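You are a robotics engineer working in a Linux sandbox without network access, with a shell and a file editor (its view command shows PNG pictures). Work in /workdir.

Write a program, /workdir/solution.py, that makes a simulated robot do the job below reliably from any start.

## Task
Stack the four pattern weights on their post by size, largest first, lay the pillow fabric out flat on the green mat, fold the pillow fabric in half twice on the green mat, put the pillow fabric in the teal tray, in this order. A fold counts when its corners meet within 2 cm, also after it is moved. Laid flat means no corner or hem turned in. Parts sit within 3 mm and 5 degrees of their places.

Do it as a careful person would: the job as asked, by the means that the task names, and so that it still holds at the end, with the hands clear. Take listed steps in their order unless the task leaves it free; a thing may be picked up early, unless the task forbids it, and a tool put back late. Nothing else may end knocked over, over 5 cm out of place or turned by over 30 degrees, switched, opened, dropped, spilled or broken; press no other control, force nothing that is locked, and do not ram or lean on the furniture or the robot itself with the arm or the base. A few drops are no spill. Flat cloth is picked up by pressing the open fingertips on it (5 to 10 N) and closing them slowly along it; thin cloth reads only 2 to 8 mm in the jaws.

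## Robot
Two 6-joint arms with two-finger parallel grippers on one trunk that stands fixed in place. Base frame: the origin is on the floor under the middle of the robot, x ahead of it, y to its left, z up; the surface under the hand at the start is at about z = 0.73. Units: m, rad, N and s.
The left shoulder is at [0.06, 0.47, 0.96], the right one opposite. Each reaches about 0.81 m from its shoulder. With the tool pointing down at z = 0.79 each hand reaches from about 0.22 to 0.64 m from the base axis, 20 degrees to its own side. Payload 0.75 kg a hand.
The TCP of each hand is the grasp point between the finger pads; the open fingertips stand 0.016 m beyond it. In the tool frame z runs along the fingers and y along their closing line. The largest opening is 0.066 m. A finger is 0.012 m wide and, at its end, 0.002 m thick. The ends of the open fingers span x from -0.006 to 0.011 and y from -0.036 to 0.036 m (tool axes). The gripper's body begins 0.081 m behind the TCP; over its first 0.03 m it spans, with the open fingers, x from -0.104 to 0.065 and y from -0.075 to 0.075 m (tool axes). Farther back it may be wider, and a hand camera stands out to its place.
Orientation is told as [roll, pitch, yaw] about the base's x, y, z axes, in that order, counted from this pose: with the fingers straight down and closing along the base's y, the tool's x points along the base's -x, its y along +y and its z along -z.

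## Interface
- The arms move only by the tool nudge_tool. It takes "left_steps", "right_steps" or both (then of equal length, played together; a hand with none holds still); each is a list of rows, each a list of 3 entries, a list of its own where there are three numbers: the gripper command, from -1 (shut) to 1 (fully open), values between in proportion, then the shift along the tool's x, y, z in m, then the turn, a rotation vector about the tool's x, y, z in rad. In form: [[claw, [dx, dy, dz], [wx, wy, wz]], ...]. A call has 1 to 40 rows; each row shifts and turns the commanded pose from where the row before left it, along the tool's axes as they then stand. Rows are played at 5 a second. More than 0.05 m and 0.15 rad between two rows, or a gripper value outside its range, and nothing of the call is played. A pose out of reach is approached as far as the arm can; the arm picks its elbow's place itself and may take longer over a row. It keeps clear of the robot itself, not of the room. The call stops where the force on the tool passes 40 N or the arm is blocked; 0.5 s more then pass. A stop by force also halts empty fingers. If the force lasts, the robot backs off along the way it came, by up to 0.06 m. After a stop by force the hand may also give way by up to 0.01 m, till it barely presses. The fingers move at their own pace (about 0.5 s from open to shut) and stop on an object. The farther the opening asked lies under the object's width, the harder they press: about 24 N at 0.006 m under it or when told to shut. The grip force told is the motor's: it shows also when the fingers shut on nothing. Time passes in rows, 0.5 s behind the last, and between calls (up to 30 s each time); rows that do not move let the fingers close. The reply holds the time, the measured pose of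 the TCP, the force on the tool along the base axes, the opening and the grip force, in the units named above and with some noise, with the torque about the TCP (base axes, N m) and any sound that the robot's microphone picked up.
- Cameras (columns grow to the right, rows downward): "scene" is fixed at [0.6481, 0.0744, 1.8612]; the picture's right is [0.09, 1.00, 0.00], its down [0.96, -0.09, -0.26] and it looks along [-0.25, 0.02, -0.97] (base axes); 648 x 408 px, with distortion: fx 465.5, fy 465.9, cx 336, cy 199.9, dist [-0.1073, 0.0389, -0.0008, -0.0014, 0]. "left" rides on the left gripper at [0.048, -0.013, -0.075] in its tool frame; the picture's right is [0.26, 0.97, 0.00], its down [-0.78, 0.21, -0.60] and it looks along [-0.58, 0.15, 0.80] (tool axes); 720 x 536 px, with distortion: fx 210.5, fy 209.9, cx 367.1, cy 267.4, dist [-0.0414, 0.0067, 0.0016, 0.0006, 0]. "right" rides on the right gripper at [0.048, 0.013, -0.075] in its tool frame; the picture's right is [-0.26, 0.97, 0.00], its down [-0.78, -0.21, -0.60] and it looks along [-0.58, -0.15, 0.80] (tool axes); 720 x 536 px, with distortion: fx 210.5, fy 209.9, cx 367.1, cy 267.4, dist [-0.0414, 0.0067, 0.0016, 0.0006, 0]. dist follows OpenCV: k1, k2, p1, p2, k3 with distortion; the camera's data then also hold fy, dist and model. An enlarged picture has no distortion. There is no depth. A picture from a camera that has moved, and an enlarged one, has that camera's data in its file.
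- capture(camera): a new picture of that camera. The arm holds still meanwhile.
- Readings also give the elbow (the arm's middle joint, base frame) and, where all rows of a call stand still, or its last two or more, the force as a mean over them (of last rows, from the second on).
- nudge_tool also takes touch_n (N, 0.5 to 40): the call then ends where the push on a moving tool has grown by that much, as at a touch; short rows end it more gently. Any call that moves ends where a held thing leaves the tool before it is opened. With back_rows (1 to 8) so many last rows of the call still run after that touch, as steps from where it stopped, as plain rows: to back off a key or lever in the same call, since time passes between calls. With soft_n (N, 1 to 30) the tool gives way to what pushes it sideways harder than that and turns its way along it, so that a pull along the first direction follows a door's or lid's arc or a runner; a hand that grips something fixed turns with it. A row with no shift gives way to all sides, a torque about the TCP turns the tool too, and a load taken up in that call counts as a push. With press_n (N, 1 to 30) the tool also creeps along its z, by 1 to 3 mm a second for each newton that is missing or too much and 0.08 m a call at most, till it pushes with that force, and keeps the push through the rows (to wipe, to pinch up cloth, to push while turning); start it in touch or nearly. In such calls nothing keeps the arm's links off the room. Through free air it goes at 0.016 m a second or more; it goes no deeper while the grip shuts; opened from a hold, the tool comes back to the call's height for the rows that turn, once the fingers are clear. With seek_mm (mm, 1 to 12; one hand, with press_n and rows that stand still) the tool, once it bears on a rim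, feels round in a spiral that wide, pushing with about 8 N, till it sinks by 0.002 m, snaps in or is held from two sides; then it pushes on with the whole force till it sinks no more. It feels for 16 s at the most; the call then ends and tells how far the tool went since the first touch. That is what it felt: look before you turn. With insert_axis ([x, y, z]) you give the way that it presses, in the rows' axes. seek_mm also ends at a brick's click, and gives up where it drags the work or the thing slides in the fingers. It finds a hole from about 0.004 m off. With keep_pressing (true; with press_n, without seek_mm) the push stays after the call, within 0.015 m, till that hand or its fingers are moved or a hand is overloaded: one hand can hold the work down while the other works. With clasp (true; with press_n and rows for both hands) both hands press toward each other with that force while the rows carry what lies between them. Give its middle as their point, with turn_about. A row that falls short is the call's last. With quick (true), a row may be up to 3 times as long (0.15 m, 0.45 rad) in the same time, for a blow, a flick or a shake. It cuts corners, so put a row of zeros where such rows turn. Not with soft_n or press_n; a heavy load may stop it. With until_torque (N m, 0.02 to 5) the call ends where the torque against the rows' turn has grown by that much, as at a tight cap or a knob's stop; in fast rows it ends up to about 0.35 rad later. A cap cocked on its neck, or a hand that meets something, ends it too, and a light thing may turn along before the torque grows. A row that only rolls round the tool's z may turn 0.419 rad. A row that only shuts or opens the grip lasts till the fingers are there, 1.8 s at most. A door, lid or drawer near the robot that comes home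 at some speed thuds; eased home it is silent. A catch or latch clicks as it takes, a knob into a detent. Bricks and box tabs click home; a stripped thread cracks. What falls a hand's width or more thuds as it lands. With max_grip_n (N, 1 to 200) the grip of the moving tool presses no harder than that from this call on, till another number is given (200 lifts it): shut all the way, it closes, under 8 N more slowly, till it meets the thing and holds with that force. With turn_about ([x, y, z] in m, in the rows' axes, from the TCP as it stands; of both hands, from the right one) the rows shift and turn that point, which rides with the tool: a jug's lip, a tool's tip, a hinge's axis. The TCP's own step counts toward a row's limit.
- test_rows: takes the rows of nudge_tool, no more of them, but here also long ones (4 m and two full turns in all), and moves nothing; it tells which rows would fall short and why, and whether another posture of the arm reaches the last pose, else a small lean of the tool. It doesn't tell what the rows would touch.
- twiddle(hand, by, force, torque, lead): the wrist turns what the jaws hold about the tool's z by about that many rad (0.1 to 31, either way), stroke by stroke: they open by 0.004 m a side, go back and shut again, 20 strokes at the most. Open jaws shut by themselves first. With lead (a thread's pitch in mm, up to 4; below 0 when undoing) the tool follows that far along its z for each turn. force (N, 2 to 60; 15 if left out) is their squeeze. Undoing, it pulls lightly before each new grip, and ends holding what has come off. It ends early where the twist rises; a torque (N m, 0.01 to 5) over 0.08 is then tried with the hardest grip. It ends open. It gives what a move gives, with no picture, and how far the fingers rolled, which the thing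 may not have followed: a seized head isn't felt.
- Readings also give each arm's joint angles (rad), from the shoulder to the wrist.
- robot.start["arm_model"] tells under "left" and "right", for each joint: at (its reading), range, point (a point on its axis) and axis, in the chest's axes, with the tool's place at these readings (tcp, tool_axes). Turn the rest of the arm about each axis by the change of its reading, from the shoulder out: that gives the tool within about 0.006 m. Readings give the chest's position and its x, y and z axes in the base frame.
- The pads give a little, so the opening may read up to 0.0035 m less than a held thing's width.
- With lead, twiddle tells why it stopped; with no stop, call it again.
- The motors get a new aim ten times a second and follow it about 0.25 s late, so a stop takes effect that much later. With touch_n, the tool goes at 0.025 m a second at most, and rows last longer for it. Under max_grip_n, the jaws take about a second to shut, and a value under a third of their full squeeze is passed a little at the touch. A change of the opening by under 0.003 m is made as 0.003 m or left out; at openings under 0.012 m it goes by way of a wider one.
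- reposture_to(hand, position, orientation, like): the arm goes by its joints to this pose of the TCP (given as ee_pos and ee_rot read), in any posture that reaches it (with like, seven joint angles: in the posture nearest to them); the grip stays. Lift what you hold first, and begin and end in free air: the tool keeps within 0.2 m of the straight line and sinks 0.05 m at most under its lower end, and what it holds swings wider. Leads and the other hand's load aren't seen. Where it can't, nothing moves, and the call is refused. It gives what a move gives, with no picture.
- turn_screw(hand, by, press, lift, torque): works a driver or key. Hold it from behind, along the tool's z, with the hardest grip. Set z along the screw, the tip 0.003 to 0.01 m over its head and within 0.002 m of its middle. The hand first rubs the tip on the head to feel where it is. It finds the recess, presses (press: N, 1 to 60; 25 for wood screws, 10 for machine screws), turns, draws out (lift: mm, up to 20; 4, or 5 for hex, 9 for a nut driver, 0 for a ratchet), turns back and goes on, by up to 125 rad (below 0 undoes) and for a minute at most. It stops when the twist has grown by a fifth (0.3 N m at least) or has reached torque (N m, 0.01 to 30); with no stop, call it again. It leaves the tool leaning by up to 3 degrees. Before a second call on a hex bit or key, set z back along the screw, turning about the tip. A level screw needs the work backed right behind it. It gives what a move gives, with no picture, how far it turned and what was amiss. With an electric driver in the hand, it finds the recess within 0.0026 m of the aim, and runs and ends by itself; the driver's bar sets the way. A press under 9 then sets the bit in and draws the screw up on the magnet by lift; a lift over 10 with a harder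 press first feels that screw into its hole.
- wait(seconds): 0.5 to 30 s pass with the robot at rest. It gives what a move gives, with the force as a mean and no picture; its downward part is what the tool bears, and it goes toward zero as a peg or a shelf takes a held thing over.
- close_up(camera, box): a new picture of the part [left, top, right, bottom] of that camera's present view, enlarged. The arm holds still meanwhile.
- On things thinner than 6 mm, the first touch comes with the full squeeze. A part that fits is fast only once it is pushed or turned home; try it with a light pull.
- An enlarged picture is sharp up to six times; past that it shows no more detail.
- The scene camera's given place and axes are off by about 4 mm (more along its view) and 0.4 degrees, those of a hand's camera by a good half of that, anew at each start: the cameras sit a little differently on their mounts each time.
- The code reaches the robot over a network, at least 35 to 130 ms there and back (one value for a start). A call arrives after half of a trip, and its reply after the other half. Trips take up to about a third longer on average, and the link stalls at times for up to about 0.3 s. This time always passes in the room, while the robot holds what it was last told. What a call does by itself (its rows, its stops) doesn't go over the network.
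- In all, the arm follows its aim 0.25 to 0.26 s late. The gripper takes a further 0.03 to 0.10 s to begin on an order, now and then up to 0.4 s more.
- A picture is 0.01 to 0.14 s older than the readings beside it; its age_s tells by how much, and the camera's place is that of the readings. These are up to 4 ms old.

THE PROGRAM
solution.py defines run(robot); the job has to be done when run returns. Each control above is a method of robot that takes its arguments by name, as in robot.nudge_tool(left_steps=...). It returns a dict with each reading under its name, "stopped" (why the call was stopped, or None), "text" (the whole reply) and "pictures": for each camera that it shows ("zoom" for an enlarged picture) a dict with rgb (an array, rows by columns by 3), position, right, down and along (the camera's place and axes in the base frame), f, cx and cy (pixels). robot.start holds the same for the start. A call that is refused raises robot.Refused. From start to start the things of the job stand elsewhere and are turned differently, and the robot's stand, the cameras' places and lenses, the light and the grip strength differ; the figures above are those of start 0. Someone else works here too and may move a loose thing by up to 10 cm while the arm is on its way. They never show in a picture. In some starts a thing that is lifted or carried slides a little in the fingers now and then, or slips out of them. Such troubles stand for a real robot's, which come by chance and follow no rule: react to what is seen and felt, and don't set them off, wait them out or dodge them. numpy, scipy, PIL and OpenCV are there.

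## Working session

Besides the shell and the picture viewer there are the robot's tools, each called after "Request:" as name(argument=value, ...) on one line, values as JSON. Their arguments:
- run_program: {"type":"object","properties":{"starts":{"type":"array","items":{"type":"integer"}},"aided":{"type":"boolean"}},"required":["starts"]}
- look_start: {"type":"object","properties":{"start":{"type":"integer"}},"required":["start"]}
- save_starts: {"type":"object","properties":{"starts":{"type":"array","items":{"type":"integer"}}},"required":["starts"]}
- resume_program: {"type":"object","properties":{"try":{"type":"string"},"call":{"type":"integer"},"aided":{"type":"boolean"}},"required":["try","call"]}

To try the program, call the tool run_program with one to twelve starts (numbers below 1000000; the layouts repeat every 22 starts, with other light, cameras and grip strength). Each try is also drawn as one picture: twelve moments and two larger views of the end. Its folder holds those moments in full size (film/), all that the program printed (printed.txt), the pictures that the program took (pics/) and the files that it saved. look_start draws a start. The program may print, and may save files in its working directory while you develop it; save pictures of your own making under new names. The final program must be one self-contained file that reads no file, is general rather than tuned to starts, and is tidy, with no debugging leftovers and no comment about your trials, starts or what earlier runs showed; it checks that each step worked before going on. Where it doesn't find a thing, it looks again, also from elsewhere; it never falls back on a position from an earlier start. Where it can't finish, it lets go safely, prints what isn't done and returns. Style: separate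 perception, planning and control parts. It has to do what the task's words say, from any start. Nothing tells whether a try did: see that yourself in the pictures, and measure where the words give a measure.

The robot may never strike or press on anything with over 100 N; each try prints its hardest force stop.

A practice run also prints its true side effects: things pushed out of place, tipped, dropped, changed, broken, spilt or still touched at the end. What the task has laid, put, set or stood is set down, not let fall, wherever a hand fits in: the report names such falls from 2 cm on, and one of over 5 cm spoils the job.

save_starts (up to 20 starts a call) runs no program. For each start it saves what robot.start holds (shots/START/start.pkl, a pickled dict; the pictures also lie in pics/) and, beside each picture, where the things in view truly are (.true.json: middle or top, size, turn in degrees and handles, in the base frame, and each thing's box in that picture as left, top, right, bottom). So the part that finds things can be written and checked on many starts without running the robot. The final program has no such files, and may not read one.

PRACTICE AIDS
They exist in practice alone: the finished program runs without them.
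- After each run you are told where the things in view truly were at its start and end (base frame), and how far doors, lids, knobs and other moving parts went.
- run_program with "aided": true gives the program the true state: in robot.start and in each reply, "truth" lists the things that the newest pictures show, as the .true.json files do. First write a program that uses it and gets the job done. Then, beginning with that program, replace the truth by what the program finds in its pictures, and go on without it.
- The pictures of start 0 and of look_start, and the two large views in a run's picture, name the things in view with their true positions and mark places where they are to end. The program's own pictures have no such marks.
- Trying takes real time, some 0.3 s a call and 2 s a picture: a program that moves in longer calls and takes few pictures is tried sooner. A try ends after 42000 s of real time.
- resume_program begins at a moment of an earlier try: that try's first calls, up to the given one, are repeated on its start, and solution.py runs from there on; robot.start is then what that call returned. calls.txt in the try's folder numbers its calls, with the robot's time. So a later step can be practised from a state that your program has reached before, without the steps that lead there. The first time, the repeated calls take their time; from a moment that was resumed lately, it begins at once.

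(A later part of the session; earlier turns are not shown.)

```bash
cd /workdir && wc -l src/* && cp -r src tmp/src_156 && cat src/80_fold*
```

```text
   152 src/00_head.py
   211 src/10_view.py
   133 src/15_things.py
   299 src/20_fabric_view.py
   137 src/30_arm.py
    70 src/35_reach.py
    26 src/38_weight_plan.py
   318 src/40_fabric_plan.py
   178 src/50_rig.py
   146 src/55_hands.py
    67 src/60_calib.py
   157 src/65_weights.py
   263 src/75_fabric.py
   250 src/80_fold.py
  2407 total
def centre_on_crease(rig, grips):
    """Look from just above the grips, and tell them as shifted onto the fabric's middle line."""
    rig.move({hand: raised(grip, 0.02) for hand, grip in grips.items()}, rest=1)
    centred = {}
    for hand, grip in grips.items():
        across = unit(grip.axes[:2, 1])
        centred[hand] = shifted(grip, across * (mirror_line(rig.hand_view(hand), grip.point, across) or 0.0))
    return centred


def try_pleats(rig, grips, pleat, follow, lenient=()):
    """Gather pleats, while the hands follow the closing fingers by some shift.

    Jaws that have not got all layers cleanly let them out again; tells these hands. The lenient ones keep a bunched pleat."""
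    if not press_down(rig, grips, pleat.push):
        raise Mishap("a hand was stopped on its way")
    for hand in grips:
        if rig.push(hand) > 20:
            log('NOTE ease', hand, rig.push(hand))  #dev
            rig.move({hand: raised(rig.goal(hand), 0.0012)})
    closed = close_along(rig, grips, follow, pleat.grip)
    rig.move({hand: raised(shifted(grip, follow), 0.012) for hand, grip in grips.items()}, speed=0.05, rest=2)
    for h in grips: log('PINCHED', h, rig.opening(h)); rig.hand_view(h)  #dev
    thinnest, thickest = pleat.thickness
    failed = [hand for hand in grips if not (closed and thinnest < rig.opening(hand) < (np.inf if hand in lenient else thickest))]
    if failed:
        press_down(rig, {hand: shifted(grips[hand], follow) for hand in failed})
        close_along(rig, failed, -follow, pleat.width)
        rig.move({hand: raised(grips[hand], 0.03) for hand in failed}, speed=0.1)
    return failed


def take_pleats(rig, grips, pleat, steps, follow=np.zeros(2), lenient=()):
    """Get a clean pleat in both hands, going aside by some steps if need be; tells the grips."""
    grips, failed = dict(grips), HANDS
    for count, step in enumerate((np.zeros(2), *steps)):
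        grips.update({hand: shifted(grips[hand], step) for hand in failed})
        failed = try_pleats(rig, {hand: grips[hand] for hand in failed}, pleat, follow, lenient if count < len(steps) else HANDS)
        if not failed:
            return {hand: shifted(grip, follow) for hand, grip in grips.items()}
    raise Mishap("the jaws get no clean hold of all layers")


def check_fold(seen, size):
    cg('FOLD'); log('NOTE size', ss(1000 * (np.sort(seen.box.size) - size)), round(seen.area / size.prod(), 3))  #dev
    if np.abs(np.sort(seen.box.size) - size).max() > 0.04:
        raise Mishap("the fabric's corners do not meet")
    return seen


def fold_lengthwise(rig, table, seen):
    """Lift the flat fabric by its middle line, so that its halves hang together, and trail it down as a strip."""
    grips, ahead = plan_crease_grips(rig.arms, table, seen), seen.box.axes[:, 0]
    if not travel(rig, grips, CREASE_PLEAT.width):
        raise Mishap("a hand was stopped on its way")
    grips = take_pleats(rig, centre_on_crease(rig, grips), CREASE_PLEAT, np.outer((0.004, -0.008, 0.006, -0.004), leftward(ahead)))
    for paths in plan_trail(grips, ahead):
        lead(rig, paths, speed=0.12, rest=2)
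        if rig.goal("left").point[2] > 0.85: [rig.hand_view(h) for h in HANDS]; log('HANG'); fab()  #dev
    unscoop(rig, HANDS, -ahead, 0.03)
    return check_fold(look_afresh(rig, table), STRIP_SIZE)


def turn_strip(rig, table, seen, figure):
    """Turn the strip so that the end at which its lower layer stands out is the near one: that layer will go round
    the outside of the next fold. Tells on which side the strip then is open, and how far the layer stands out."""
    end = lower_layers_end(seen, figure)
    if end is None:
        raise Mishap("the fabric's corners do not meet")
    swivel(rig, plan_strip_turn(rig.arms, table, seen.box, end[0]), STROKING_JAWS)
    two(end[0])  #dev
    return end


def press_end(rig, hand, corner):
    """Tip the packet's uppermost end forward: the grip has left a kink in it."""
    *approach, end = plan_end_press(rig.arms[hand], corner)
    travel(rig, {hand: approach[0]}, STROKING_JAWS)
    rig.move({hand: approach}, speed=0.08)
    press_down(rig, {hand: end}, 10.0)
    lift_off(rig, [hand])


def push_onto_mat(rig, table):
    """See that the strip's near end lies on the mat, at whose edge a fingertip would catch; tells its silhouette."""
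    seen = check_fold(look_afresh(rig, table), STRIP_SIZE)
    depth = min(table.mat.depth(corner.place) for corner in seen.hem(-1).values())
    log('NOTE depth', round(1000 * depth))  #dev
    if depth > 0.007:
        return seen
    ahead = seen.box.axes[:, 0]
    stroke(rig, table, {HANDS[int(seen.middle[1] < 0)]: (seen.middle + 0.02 * ahead, (0.016 - depth) * ahead)}, 7.5)
    return check_fold(look_afresh(rig, table), STRIP_SIZE)


def fold_crosswise(rig, table, side, overhang):
    """Take the strip's near end, draw the strip within reach by it, and lay it on the far end."""
    grips, ahead = plan_end_grips(push_onto_mat(rig, table), side)
    if not travel(rig, grips, END_PLEAT.width):
        raise Mishap("a hand was stopped on its way")
    relate()  #dev
    # The loose corners would not be caught so well a second time.
    grips = take_pleats(rig, grips, END_PLEAT, np.outer((-0.005, -0.004, 0.006), ahead), END_PLEAT.width / 2 * ahead, [side])
    middle = (grips["left"].point + grips["right"].point)[:2] / 2
    back = max(0.225, table.mat.corners[:, 0].min() - 0.075) - middle[0]
    lead(rig, plan_end_carry(rig.arms, table, grips, middle, ahead, [(0.0, 0.03, 0.3), (back, 0.19, 0.3)]), speed=0.1, rest=2)
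    corner, middle = plan_end_place(look_at_fabric(rig, table), {hand: rig.goal(hand).point for hand in HANDS}, side,
                                    overhang, rig.opening(OTHER[side]))

    def lay(stations, **options):
        lead(rig, plan_end_carry(rig.arms, table, grips, middle, -corner.axes[0], stations), **options)
        shot(rig, side)  #dev

    log('NOTE end', ss(1000 * middle))  #dev
    lay([(-0.215, 0.17, 0.3), (-0.13, 0.14, 0.3), (-0.062, 0.06, 0.3), (-0.049 if P['rel'] else -0.054, 0.024, 0.3)], speed=0.08, rest=1)
    # The rear fingers draw back to let the end spring open; it falls forward as the front ones leave.
    lay([(-0.072, 0.028, 0.0) if P['rel'] else (-0.077, 0.032, 0.3)], speed=0.014, jaws=dict.fromkeys(HANDS, 0.05), rest=1)
    lay([(-0.045, 0.03, 0.0), (-0.02, 0.07, 0.0)] if P['rel'] else [(-0.059, 0.04, 0.3), (-0.029, 0.08, 0.3)], speed=0.05)
    park(rig, [OTHER[side]])
    press_end(rig, side, corner)
    seen = check_fold(look_afresh(rig, table), PACKET_SIZE)
    insets = (outermost_corners(seen.rim, corner) - corner.place) @ corner.axes.T
    log('NOTE beyond', ss(1000 * insets), ss(1000 * (TC() - corner.place) @ corner.axes.T) if Spy.truth else '')  #dev
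    if length(np.minimum(insets - LOWEST_CORNER, 0)).max() > CORNERS_MEET + 0.001:
        raise Mishap("the strip's end has fallen beyond the other one")
    return seen


def turn_packet(rig, table, seen):
    swivel(rig, {"left": plan_packet_turn(rig.arms["left"], table, seen.box)}, FULL_OPENING)


def corner_gap(rig, table, hand, corner, figure):
    """Measure a packet's loose corner. Tells the uppermost layer's, how far that lies behind the one that is farthest
    along and how high it is, and the widest gap between the corners."""
    views, floor = [], table.floor_at(corner.place + 0.05 * corner.axes.sum(0))
    for pose in plan_corner_looks(corner):
        travel(rig, {hand: pose}, FULL_OPENING, rest=1)
        views.append(rig.hand_view(hand, above(corner.place + list(product((-0.025, 0.15), (-0.025, 0.07))) @ corner.axes)))
    uppermost, outermost = uppermost_corner(views, corner, figure), corners_in(views[0], corner, floor)
    if uppermost is None or outermost is None:
        raise Mishap("the packet's corners do not lie open on each other")
    corners, (*behind, height) = np.vstack([uppermost, outermost]), uppermost - outermost[0]
    note_gap(corner, corners)  #dev
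    return corner._replace(place=uppermost[:2]), behind @ corner.axes[0], height, length(corners[:, None] - corners).max()


def uncurl(rig, table, hand, corner):
    """Bend the kink behind a corner the other way: raise a ridge there between the fingertips, and draw it flat again."""
    pose = over_corner(corner, (0.024, 0.008), table.floor_at(corner.place + 0.05 * corner.axes.sum(0)) + 0.004)
    if travel(rig, {hand: pose}, 0.04) and press_down(rig, {hand: pose}, 6.0):
        for opening in (0.019, 0.043):
            rig.set_jaws({hand: opening}, rows=4)
    lift_off(rig, [hand])


def even_corners(rig, table, side, figure, kinked=False):
    """Draw the packet's uppermost corner forward and lay it down, till it meets the others; tells the silhouette."""
    tugs = uncurls = 0
    while True:
        seen = check_fold(look_afresh(rig, table), PACKET_SIZE)
        corner = loose_corner(seen, side)
        uppermost, behind, height, gap = corner_gap(rig, table, "right", corner, figure)
        if tugs < 3 and behind > 0.004 + 0.003 * tugs:
            tugs += 1
            rub(rig, "right", -(behind + 0.012) * corner.axes[0], plan_tug(seen, corner), 3.0)
        elif uncurls < kinked + (height > 0.009):
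            uncurls += 1
            uncurl(rig, table, "right", uppermost)
        elif gap > CORNERS_MEET:
            raise Mishap("the fabric's corners do not meet")
        else:
            return seen


def take_packet(rig, table, seen, side, figure):
    """Scoop up the packet's closed end. The finger that bears on it holds still, or it would drag the upper half along."""
    for width in PACKET_PLEAT.width + np.array([0.0, 0.003, -0.003, 0.006]):
        grips = {"left": plan_scoop(rig.arms["left"], table, seen, side, width)}
        park(rig, ["right"])
        travel(rig, grips, width)
        if not try_pleats(rig, grips, PACKET_PLEAT._replace(width=width), -width / 2 * seen.box.axes[:, 1]):
            return
        seen = even_corners(rig, table, side, figure)
    raise Mishap("the jaws get no clean hold of all layers")


def put_in_tray(rig, table, side):
    """Draw the held packet over the tray's wall, so that its layers stay lying on each other."""
    survey(rig, table)
    tray = table.vessels["teal tray"].outline
    lead(rig, {"left": plan_tray_entry(tray, side)}, speed=0.08, rest=1)
    unscoop(rig, ["left"], tray.axes[:, 1], 0.036)


def settle_in_tray(rig, table, side, figure):
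    """See that the packet lies within the tray with its corners together; a corner that stands up is laid down."""
    for spare in (2, 1, 0):
        seen = check_fold(look_afresh(rig, table), PACKET_SIZE)
        log('NOTE in', round(1000 * table.vessels["teal tray"].outline.depth(seen.rim).min()))  #dev
        if table.vessels["teal tray"].outline.depth(seen.rim).min() < -0.01:
            raise Mishap("the packet hangs over the tray's wall")
        uppermost, behind, _, gap = corner_gap(rig, table, "left", loose_corner(seen, side), figure)
        if gap < CORNERS_MEET - 0.002 * spare:
            return
        if not spare or behind > 0.025:
            raise Mishap("the fabric's corners have parted in the tray")
        uncurl(rig, table, "left", uppermost)


def put_fabric_away(rig, table, to_do):
    """Spread the fabric, fold it and put it in the tray; after a mishap it is taken up afresh."""
    tried = []
    for spare in reversed(range(FABRIC_ROUNDS)):
        try:
            to_do[:] = STEPS[1:]
            set_down(rig, table)
            flat = spread_out(rig, table, tried)
            log('NOTE FLAT', round(Spy.t), true_slant()); draw(rig); KEEP['figure'] = flat.corner_figure()  #dev
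            to_do.pop(0)
            figure = flat.corner_figure()
            side, overhang = turn_strip(rig, table, fold_lengthwise(rig, table, flat), figure)
            turn_packet(rig, table, fold_crosswise(rig, table, side, overhang))
            packet = even_corners(rig, table, side, figure, kinked=True)
            to_do.pop(0)
            take_packet(rig, table, packet, side, figure)
            put_in_tray(rig, table, side)
            settle_in_tray(rig, table, side, figure)
            if Spy.t < KEEP.get('again', 0): continue  #dev
            to_do.pop(0)
            return
        except Mishap:
            log('NOTE MISHAP', traceback.format_exc().split('Mishap: ')[-1].strip())  #dev
            if not spare or rig.reading["t"] > PATIENCE:
                raise


def run(robot):
    rig, table, to_do = Rig(robot), None, list(STEPS)
    try:
        table = Table(calibrate(rig))
        stack_weights(rig, table)
        put_fabric_away(rig, table, to_do)
    except (StepFailed, robot.Refused) as trouble:
        print(f"Stopped, as {trouble}. Not done: {'; '.join(to_do)}.")
    try:
        set_down(rig, table)
        park(rig)
    except (StepFailed, robot.Refused) as trouble:
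        print(f"The hands are not clear, as {trouble}.")
```

```bash
cd /workdir && cat src/00_head.py src/50_rig.py src/55_hands.py
```

```text
"""Stack the pattern weights on their post, then spread, fold and put away the pillow fabric.

Parts, in order: geometry, perception (pictures to places), planning (places to
hand poses), control (hand poses to robot calls) and the job that ties them up.

All places are told in the base frame as pinned to the cutting mat: its inch grid
is the target against which the scene camera and both arms are calibrated.
"""
import re
from collections import namedtuple
from itertools import product

import cv2
import numpy as np
from scipy import ndimage
from scipy.interpolate import interp1d
from scipy.optimize import least_squares, minimize
from scipy.spatial.transform import Rotation

STEPS = ("stack the weights on their post", "lay the fabric out flat", "fold it in half twice", "put it in the teal tray")
FABRIC_ROUNDS = 24
PATIENCE = 4800.0  # the time after which no further round is begun
HANDS = ("left", "right")
OTHER = {"left": "right", "right": "left"}
SIDE = {"left": 1.0, "right": -1.0}
TABLE_Z = 0.73
GRID_PITCH = 0.0254
MAT_SIZE = np.array([0.42, 0.52])
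MAT_WARMTH = -0.22  # the logarithm of its red over its blue, in white light
FULL_OPENING = 0.066
FINGERTIP = np.array([0.003, 0.0, 0.0155])  # from the TCP, in tool axes
FABRIC_SIZE = np.array([0.31, 0.435])
STRIP_SIZE = FABRIC_SIZE * [0.5, 1]  # folded once
PACKET_SIZE = FABRIC_SIZE / 2  # folded twice
CORNERS_MEET = 0.0185  # the 2 cm that a fold may be off, less what measuring it may miss
LOWEST_CORNER = np.array([0.008, 0.005])  # the first fold hides it so far inside the next one, along and across
WEIGHT_DIAMETERS = (0.058, 0.050, 0.042, 0.034)
WEIGHT_THICKNESS = 0.014
WEIGHT_HOLE = 0.011
WEIGHT_UNDER_TIPS = 0.0025  # how far a held weight stands out below the fingertips
POST_BASE_DIAMETER = 0.09
POST_BASE_HEIGHT = 0.012
POST_HEIGHT = 0.084
TRAVEL_HEIGHT = 0.125
PINCH_PUSH = 4.5
FABRIC_GRIP = 0.002  # the opening that holds the fabric without creasing it for good
AIR_GRIP = 0.0008  # the opening that holds a single corner
STROKING_JAWS = 0.006
PLEAT_WIDTH = 0.048  # how much of a hem a pinch gathers
HEM_SPAN = 0.35  # between two hands that hold a long hem taut by its gathered ends
TOOL_DOWN = np.diag([-1.0, 1.0, -1.0])
UP = np.array([0.0, 0.0, 1.0])


class StepFailed(Exception):
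    """A step of the job cannot be completed."""


class Mishap(StepFailed):
    """The fabric has not gone as meant, and has to be taken up afresh."""


# ======================================================================== geometry

Pose = namedtuple("Pose", "point axes")


def turn(vector):
    """Rotation matrix of a rotation vector."""
    return cv2.Rodrigues(np.asarray(vector, float))[0]


def turn_vector(matrix):
    return Rotation.from_matrix(matrix).as_rotvec()


def length(vectors):
    return np.linalg.norm(vectors, axis=-1)


def unit(vectors):
    return np.asarray(vectors) / np.maximum(length(vectors), 1e-9)[..., None]


def bearing(vector):
    return float(np.arctan2(vector[1], vector[0]))


def wrapped(angle):
    return (angle + np.pi) % (2 * np.pi) - np.pi


def heading(angle):
    return np.stack([np.cos(angle), np.sin(angle)], -1)


def leftward(vector):
    """A plane vector turned by a quarter turn."""
    return np.array([-vector[1], vector[0]])


def above(places, height=0.0):
    """Points at a height over the table."""
    places = np.asarray(places, float)[..., :2]
    return np.concatenate([places, np.full_like(places[..., :1], TABLE_Z + height)], -1)


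def blend(first, second, share):
    swing = turn_vector(first.axes.T @ second.axes)
    return Pose(first.point + share * (second.point - first.point), first.axes @ turn(share * swing))


class Rectangle(namedtuple("Rectangle", "middle size yaw")):
    """A rectangle on the table; its first axis is the one nearer to the base's x."""

    @classmethod
    def around(cls, places):
        middle, size, degrees = cv2.minAreaRect(np.float32(places[:, :2] * 1000))
        quarters = round(degrees / 90)
        size = size[::-1] if quarters % 2 else size
        return cls(np.array(middle) / 1000, np.array(size) / 1000, np.radians(degrees - 90 * quarters))

    @property
    def axes(self):
        return np.array([heading(self.yaw), leftward(heading(self.yaw))]).T

    @property
    def corners(self):
        return self.place(np.array([[-1, -1], [1, -1], [1, 1], [-1, 1]]) * self.size / 2)

    @property
    def diagonals(self):
        """The directions in which the corners point."""
        return heading(self.yaw + np.pi / 4 * np.array([-3, -1, 1, 3]))

    def grown(self, margin):
        return self._replace(size=self.size + 2 * margin)

    def place(self, local):
        return self.middle + np.asarray(local) @ self.axes.T

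    def local(self, places):
        return (np.asarray(places)[..., :2] - self.middle) @ self.axes

    def depth(self, places):
        """How far places lie inside the outline; negative outside."""
        return (self.size / 2 - np.abs(self.local(places))).min(-1)


WORK_AREA = Rectangle(np.array([0.5, 0.0]), np.array([0.66, 1.3]), 0.0)


# ========================================================================= control

class Rig:
    """The robot, moved by true fingertip poses and seen through calibrated cameras."""

    ROWS_A_SECOND = 5
    ROWS_A_CALL = 40
    # Friction leaves each joint about this far behind its command (rad), and weight this far beyond.
    LAG = np.array([0.003, 0.010, 0.008, 0.002, 0.003, 0.004])
    DROOP = np.array([0.0, 0.010, 0.008, 0.0, 0.0, 0.0])

    def __init__(self, robot):
        self.robot = robot
        self.reading = start = robot.start
        chest = Pose(np.array(start["chest position"]), np.array(start["chest axes"]).T)
        self.arms = {hand: ArmModel(start["arm_model"][hand], chest) for hand in HANDS}
        self.gains = {name: colour_gains(View(start["pictures"][name])) for name in ("scene", *HANDS)}
        self.cameras = {name: View(start["pictures"][name], gains) for name, gains in self.gains.items()}
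        self.scene = self.cameras["scene"]
        self.command = {hand: self.read_pose(hand) for hand in HANDS}
        self.aim = {hand: self.angles(hand) for hand in HANDS}
        self.lead = {hand: np.zeros(6) for hand in HANDS}
        self.jaws = {hand: FULL_OPENING for hand in HANDS}
        self.adrift = set(HANDS)
        for hand, arm in self.arms.items():
            tool, camera = self.read_pose(hand), self.cameras[hand].pose
            arm.mount = Pose((camera.point - tool.point) @ tool.axes - FINGERTIP, tool.axes.T @ camera.axes)

    # ---- readings

    def read_pose(self, hand):
        axes = Rotation.from_euler("xyz", self.reading[hand + "_ee_rot"]).as_matrix() @ TOOL_DOWN
        return Pose(np.array(self.reading[hand + "_ee_pos"]), axes)

    def angles(self, hand):
        """The joint angles, refined by the pose reading, which has more digits."""
        arm = self.arms[hand]
        told = np.array(self.reading[hand + "_joint angles"])[arm.JOINTS]
        refined, miss = arm.solve(self.read_pose(hand), told, arm.read_pose, ease=0.0, bent=False)
        return refined if miss < 3e-4 else told

    def tip(self, hand):
        return self.arms[hand].tip_pose(self.angles(hand))

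    def goal(self, hand):
        """The fingertip pose last asked for."""
        return self.arms[hand].tip_pose(self.aim[hand])

    def miss(self, hand):
        return np.clip(self.goal(hand).point - self.tip(hand).point, -0.006, 0.006)

    def opening(self, hand):
        return self.reading[hand + "_opening"]

    def holds(self, hand):
        return self.jaws[hand] < self.opening(hand) - 0.0012

    def push(self, hand):
        """How hard the hand bears down."""
        return self.reading[hand + "_wrist_force"][2]

    # ---- cameras

    def view(self, camera, around):
        """A camera's whole picture, or an enlarged one of the part around some points."""
        if around is None:
            picture = self.robot.capture(camera=camera)["pictures"][camera]
        else:
            picture = self.robot.close_up(camera=camera, box=self.cameras[camera].box_around(around))["pictures"]["zoom"]
        view = View(picture, self.gains[camera])
        view.pose = self.cameras[camera].pose
        return view

    def hand_view(self, hand, around=None):
        self.cameras[hand].pose = self.arms[hand].camera_pose(self.angles(hand))
        return self.view(hand, around)

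    def scene_view(self, around=None):
        return self.view("scene", around)

    # ---- motion

    def move(self, paths, speed=0.2, jaws=None, rest=0, **options):
        """Lead the fingertips of one or both hands through poses, in step; False if stopped on the way."""
        arms = [self.arms[hand] for hand in paths]
        rows = [np.array([self.aim[hand] for hand in paths])]
        for goals in zip(*([path] if isinstance(path, Pose) else path for path in paths.values())):
            rows.extend(plan_leg(arms, rows[-1], goals, speed / self.ROWS_A_SECOND))
        return self.follow(dict(zip(paths, np.swapaxes(rows[1:] + rows[-1:] * rest, 0, 1))), jaws, **options)

    def steer(self, hand, pose, speed=0.06):
        """Move to a pose, aiming past it by as much as the hand has missed its last goal."""
        return self.move({hand: Pose(pose.point + self.miss(hand), pose.axes)}, speed)

    def set_jaws(self, jaws, rows=1, rest=0, **options):
        """Open or shut the jaws, evenly over some rows, with the arms still."""
        return self.play({hand: [self.command[hand]] * (rows + rest) for hand in jaws}, jaws, rows, **options)

    def follow(self, tracks, jaws=None, **options):
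        """Play joint tracks, commanding each joint ahead of its aim by what friction holds it back."""
        for hand in sorted(self.adrift.intersection(tracks)):
            if self.goal(hand).point[2] > TABLE_Z + 0.025:
                self.anchor(hand, self.aim[hand])
        commands = {hand: [] for hand in tracks}
        for hand, track in tracks.items():
            for angles in track:
                self.lead[hand] = np.clip(self.lead[hand] + 3 * (angles - self.aim[hand]), -self.LAG, self.LAG)
                self.aim[hand] = angles
                commands[hand].append(self.arms[hand].read_pose(angles + self.lead[hand] - self.DROOP))
        return self.play(commands, jaws or {}, **options)

    def swing(self, hand, pose):
        """Go to a pose in free air by the joints: rows cannot lead the wrist through its straight posture."""
        if not self.anchor(hand, self.arms[hand].solve(pose, self.aim[hand] * [1, 1, 1, 0, 1, 0], bent=False)[0]):
            raise Mishap("an arm cannot take its posture")

    def anchor(self, hand, angles):
        """Set an arm's command outright. Rows are relative to it, and it is unknown at first and after a stop."""
        pose = self.arms[hand].read_pose(angles - self.DROOP)
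        orientation = Rotation.from_matrix(pose.axes @ TOOL_DOWN).as_euler("xyz")
        try:
            self.reading = self.robot.reposture_to(hand=hand, position=pose.point.tolist(),
                                                   orientation=orientation.tolist(),
                                                   like=np.insert(angles, 2, 0.0).tolist())
        except self.robot.Refused:
            log('NOTE REFUSED', traceback.format_exc()[-200:].strip().splitlines()[-1])  #dev
            return False
        self.command[hand], self.aim[hand] = pose, angles
        self.adrift.discard(hand)
        return True

    def play(self, commands, jaws, jaw_rows=None, **options):
        """Go through commanded TCP poses; False if stopped by force or by the end of the reach.

        Soft things that settle in the jaws also end a call, so the rest is then played on."""
        total = len(next(iter(commands.values())))
        widths = {hand: np.interp(np.arange(total) + 1, [0, jaw_rows or total],
                                  [self.jaws[hand], jaws.get(hand, self.jaws[hand])]) for hand in commands}
        self.jaws.update(jaws)
        done = 0
        while done < total:
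            rows, origins = self.rows_for(commands, widths, done)
            self.reading = self.robot.nudge_tool(**rows, **options)
            if not self.reading["stopped"] and "out of reach" not in self.reading["text"]:
                done = origins[-1] + 1
                continue
            log('STOP', self.reading["stopped"])  #dev
            self.adrift.update(HANDS)
            settled = re.search(r"row (\d+).*left the tool", self.reading["text"])
            for hand in commands if settled else HANDS:
                self.command[hand] = self.arms[hand].read_pose(self.angles(hand) - self.DROOP)
            if not settled:
                for hand in HANDS:
                    self.aim[hand], self.lead[hand] = self.angles(hand), np.zeros(6)
                return False
            done = origins[min(int(settled[1]), len(origins)) - 1]
        return True

    def rows_for(self, commands, widths, first):
        """The rows of one call, from a given pose on, and the pose that each row leads toward."""
        rows, origins = {hand + "_steps": [] for hand in commands}, []
        for index in range(first, len(next(iter(commands.values())))):
            legs = {hand: (self.command[hand], poses[index]) for hand, poses in commands.items()}
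            parts = 1 + int(max(max(length(end.point - begin.point) / 0.0495,
                                    length(turn_vector(begin.axes.T @ end.axes)) / 0.149)
                                for begin, end in legs.values()))
            if len(origins) + parts > self.ROWS_A_CALL:
                break
            origins += [index] * parts
            for (hand, leg), part in product(legs.items(), range(1, parts + 1)):
                last, pose = self.command[hand], blend(*leg, part / parts)
                rows[hand + "_steps"].append([float(np.clip(2 * widths[hand][index] / FULL_OPENING - 1, -1, 1)),
                                              ((pose.point - last.point) @ last.axes).round(7).tolist(),
                                              turn_vector(last.axes.T @ pose.axes).round(7).tolist()])
                self.command[hand] = pose
        return rows, origins


def travel(rig, poses, opening=None, rest=0):
    """Go over everything on the table to above the given poses."""
    paths = {}
    for hand, pose in poses.items():
        paths[hand] = [end if end.point[2] > TABLE_Z + TRAVEL_HEIGHT else Pose(above(end.point, TRAVEL_HEIGHT), end.axes)
                       for end in (rig.goal(hand), pose)]
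    return rig.move(paths, speed=0.23, jaws=None if opening is None else dict.fromkeys(poses, opening), rest=rest)


def lead(rig, paths, **options):
    """Move hands that have the fabric; a stop on the way is a mishap."""
    if not rig.move(paths, **options):
        raise Mishap("a hand was stopped on its way")


def carry(rig, table, facings, stations, speed=0.2, rest=0):
    """Lead the hands that hold the fabric through stations."""
    lead(rig, plan_carry(rig.arms, table, facings, stations), speed=speed, rest=rest)


def press_down(rig, poses, push=PINCH_PUSH):
    """Set the fingertips of one or both hands down with a push; False if they are stopped on the way."""
    if max(rig.goal(hand).point[2] - pose.point[2] for hand, pose in poses.items()) > 0.025:
        rig.move({hand: raised(pose, 0.012) for hand, pose in poses.items()})
    touches = {hand: shifted(pose, rig.miss(hand)[:2]) for hand, pose in poses.items()}
    for again in range(4):
        aims = {hand: [touch, rig.arms[hand].pressing(touch, rig.aim[hand], push)][bool(again):] for hand, touch in touches.items()}
        if not rig.move(aims, speed=0.06):
            return False
        where(rig, *aims)  #dev
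        errors = {hand: rig.tip(hand).point[2] - touch.point[2] for hand, touch in touches.items()}
        touches = {hand: raised(touches[hand], error) for hand, error in errors.items() if abs(error) > 0.0015}
        if not touches:
            break
    return True


def sweep(rig, ends, opening):
    """Draw fingertips that bear on the fabric along the table to their ends."""
    for _ in range(2):
        rig.move({hand: shifted(rig.goal(hand), end - rig.tip(hand).point[:2]) for hand, end in ends.items()},
                 speed=0.04, jaws=dict.fromkeys(ends, opening))
        where(rig)  #dev
    [rig.hand_view(h) for h in ends if KEEP.get('peek')]  #dev


def close_along(rig, hands, shift, opening):
    """Open or shut the jaws slowly, while the hands go along the table by some shift; False if they are stopped."""
    return rig.move({hand: [shifted(rig.goal(hand), share * shift) for share in np.linspace(0, 1, 9)[1:]] for hand in hands},
                    jaws=dict.fromkeys(hands, opening))


def lift_off(rig, hands):
    rig.move({hand: Pose(rig.tip(hand).point + 0.07 * UP, rig.goal(hand).axes) for hand in hands}, speed=0.15)


def gather(rig, hand, pose):
    """Take hold of the uppermost fold of a heap: a bunch of folds would tangle in the jaws."""
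    for height in np.arange(0.031, 0.0, -0.008):
        rig.set_jaws({hand: HEAP_BITE.opening})
        rig.move({hand: raised(pose, height)}, speed=0.12)
        where(rig, hand); rig.hand_view(hand)  #dev
        rig.set_jaws({hand: AIR_GRIP}, rows=4)
        log('PINCHED', hand, rig.opening(hand))  #dev
        if rig.opening(hand) > 0.005:
            let_go(rig, [hand], 0.02)
            raise Mishap("the jaws have caught more than a fold")
        if rig.opening(hand) > 0.0015:
            break
    rig.move({hand: raised(pose, height + 0.03)}, speed=0.1)
    rig.hand_view(hand)  #dev


def pinch(rig, hand, pose):
    """Gather a pleat of the uppermost layer between the fingertips; tells where they were set down."""
    press_down(rig, {hand: pose})
    grip = rig.tip(hand)
    rig.set_jaws({hand: FABRIC_GRIP})
    rig.move({hand: raised(pose, 0.035)}, speed=0.1)
    log('PINCHED', hand, rig.opening(hand)); rig.hand_view(hand)  #dev
    return grip


def let_go(rig, hands, opening):
    """Open the jaws and draw the fingers straight up."""
    rig.set_jaws(dict.fromkeys(hands, opening))
    lift_off(rig, hands)


def unpinch(rig, table, grips, corners):
    """Set the held corners of a hem down in their places.

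    The hands come down toward each other, so that the loose ends trail out behind them and are not
    turned under. The opening fingers then draw the pleats out flat."""
    across = unit(corners["left"].place - corners["right"].place)
    ends = {hand: plan_release(rig.arms[hand], table, grips[hand], corners[hand]) for hand in HANDS}
    rig.move({hand: raised(shifted(end, -0.008 * SIDE[hand] * across), 0.02) for hand, end in ends.items()}, speed=0.12)
    pleats = {hand: end for hand, end in ends.items() if grips[hand] is not HANGING_GRIP}
    press_down(rig, {hand: shifted(end, -0.034 * SIDE[hand] * across) for hand, end in pleats.items()})
    for hand, end in pleats.items():
        sweep(rig, {hand: end.point[:2] + 0.003 * SIDE[hand] * across}, PLEAT_WIDTH)
    lift_off(rig, pleats)
    for hand in set(ends) - set(pleats):
        rig.move({hand: raised(ends[hand], 0.004)}, speed=0.1)
        let_go(rig, [hand], FULL_OPENING)


def unscoop(rig, hands, outward, opening):
    """Let go of a crease by drawing the outer fingers away, so that it falls outward."""
    poses = {hand: rig.goal(hand) for hand in hands}
    rig.move({hand: Pose(point + np.copysign(opening / 2, axes[:2, 1] @ outward) * axes[:, 1], axes)
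              for hand, (point, axes) in poses.items()}, 0.04, dict.fromkeys(hands, opening))
    lift_off(rig, hands)


def swivel(rig, paths, opening):
    """Turn folded fabric on the mat under the fingertips."""
    starts = {hand: path[0] for hand, path in paths.items()}
    if not (travel(rig, starts, opening) and press_down(rig, starts, 7.5)):
        raise Mishap("a hand was stopped on its way")
    rig.move({hand: [Pose(pose.point + rig.goal(hand).point - path[0].point, pose.axes) for pose in path[1:]]
              for hand, path in paths.items()}, speed=0.06)
    where(rig)  #dev
    lift_off(rig, paths)
    rig.move({hand: shifted(rig.goal(hand), -0.08 * rig.arms[hand].outward(path[-1].point)) for hand, path in paths.items()})


def rub(rig, hand, shift, starts, push=1.5):
    """Hold the fabric down with one hand, and let the other one's fingertips slide lightly over it."""
    if travel(rig, starts, STROKING_JAWS):
        press_down(rig, {OTHER[hand]: starts[OTHER[hand]]}, 11.0)
        press_down(rig, {hand: starts[hand]}, push)
        rig.move({hand: shifted(rig.goal(hand), shift)}, speed=0.04)
        lift_off(rig, HANDS)


def stroke(rig, table, strokes, push=PINCH_PUSH):
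    """Shift the fabric under the fingertips of one or both hands; a stroke tells a place and a shift."""
    plans = {hand: plan_stroke(rig.arms[hand], table, *path) for hand, path in strokes.items()}
    poses = {hand: pose for hand, (pose, _) in plans.items()}
    if max(cost for _, cost in plans.values()) < 10 and travel(rig, poses, STROKING_JAWS):
        press_down(rig, poses, push)
        sweep(rig, {hand: rig.tip(hand).point[:2] + shift for hand, (_, shift) in strokes.items()}, STROKING_JAWS)
        lift_off(rig, strokes)
```

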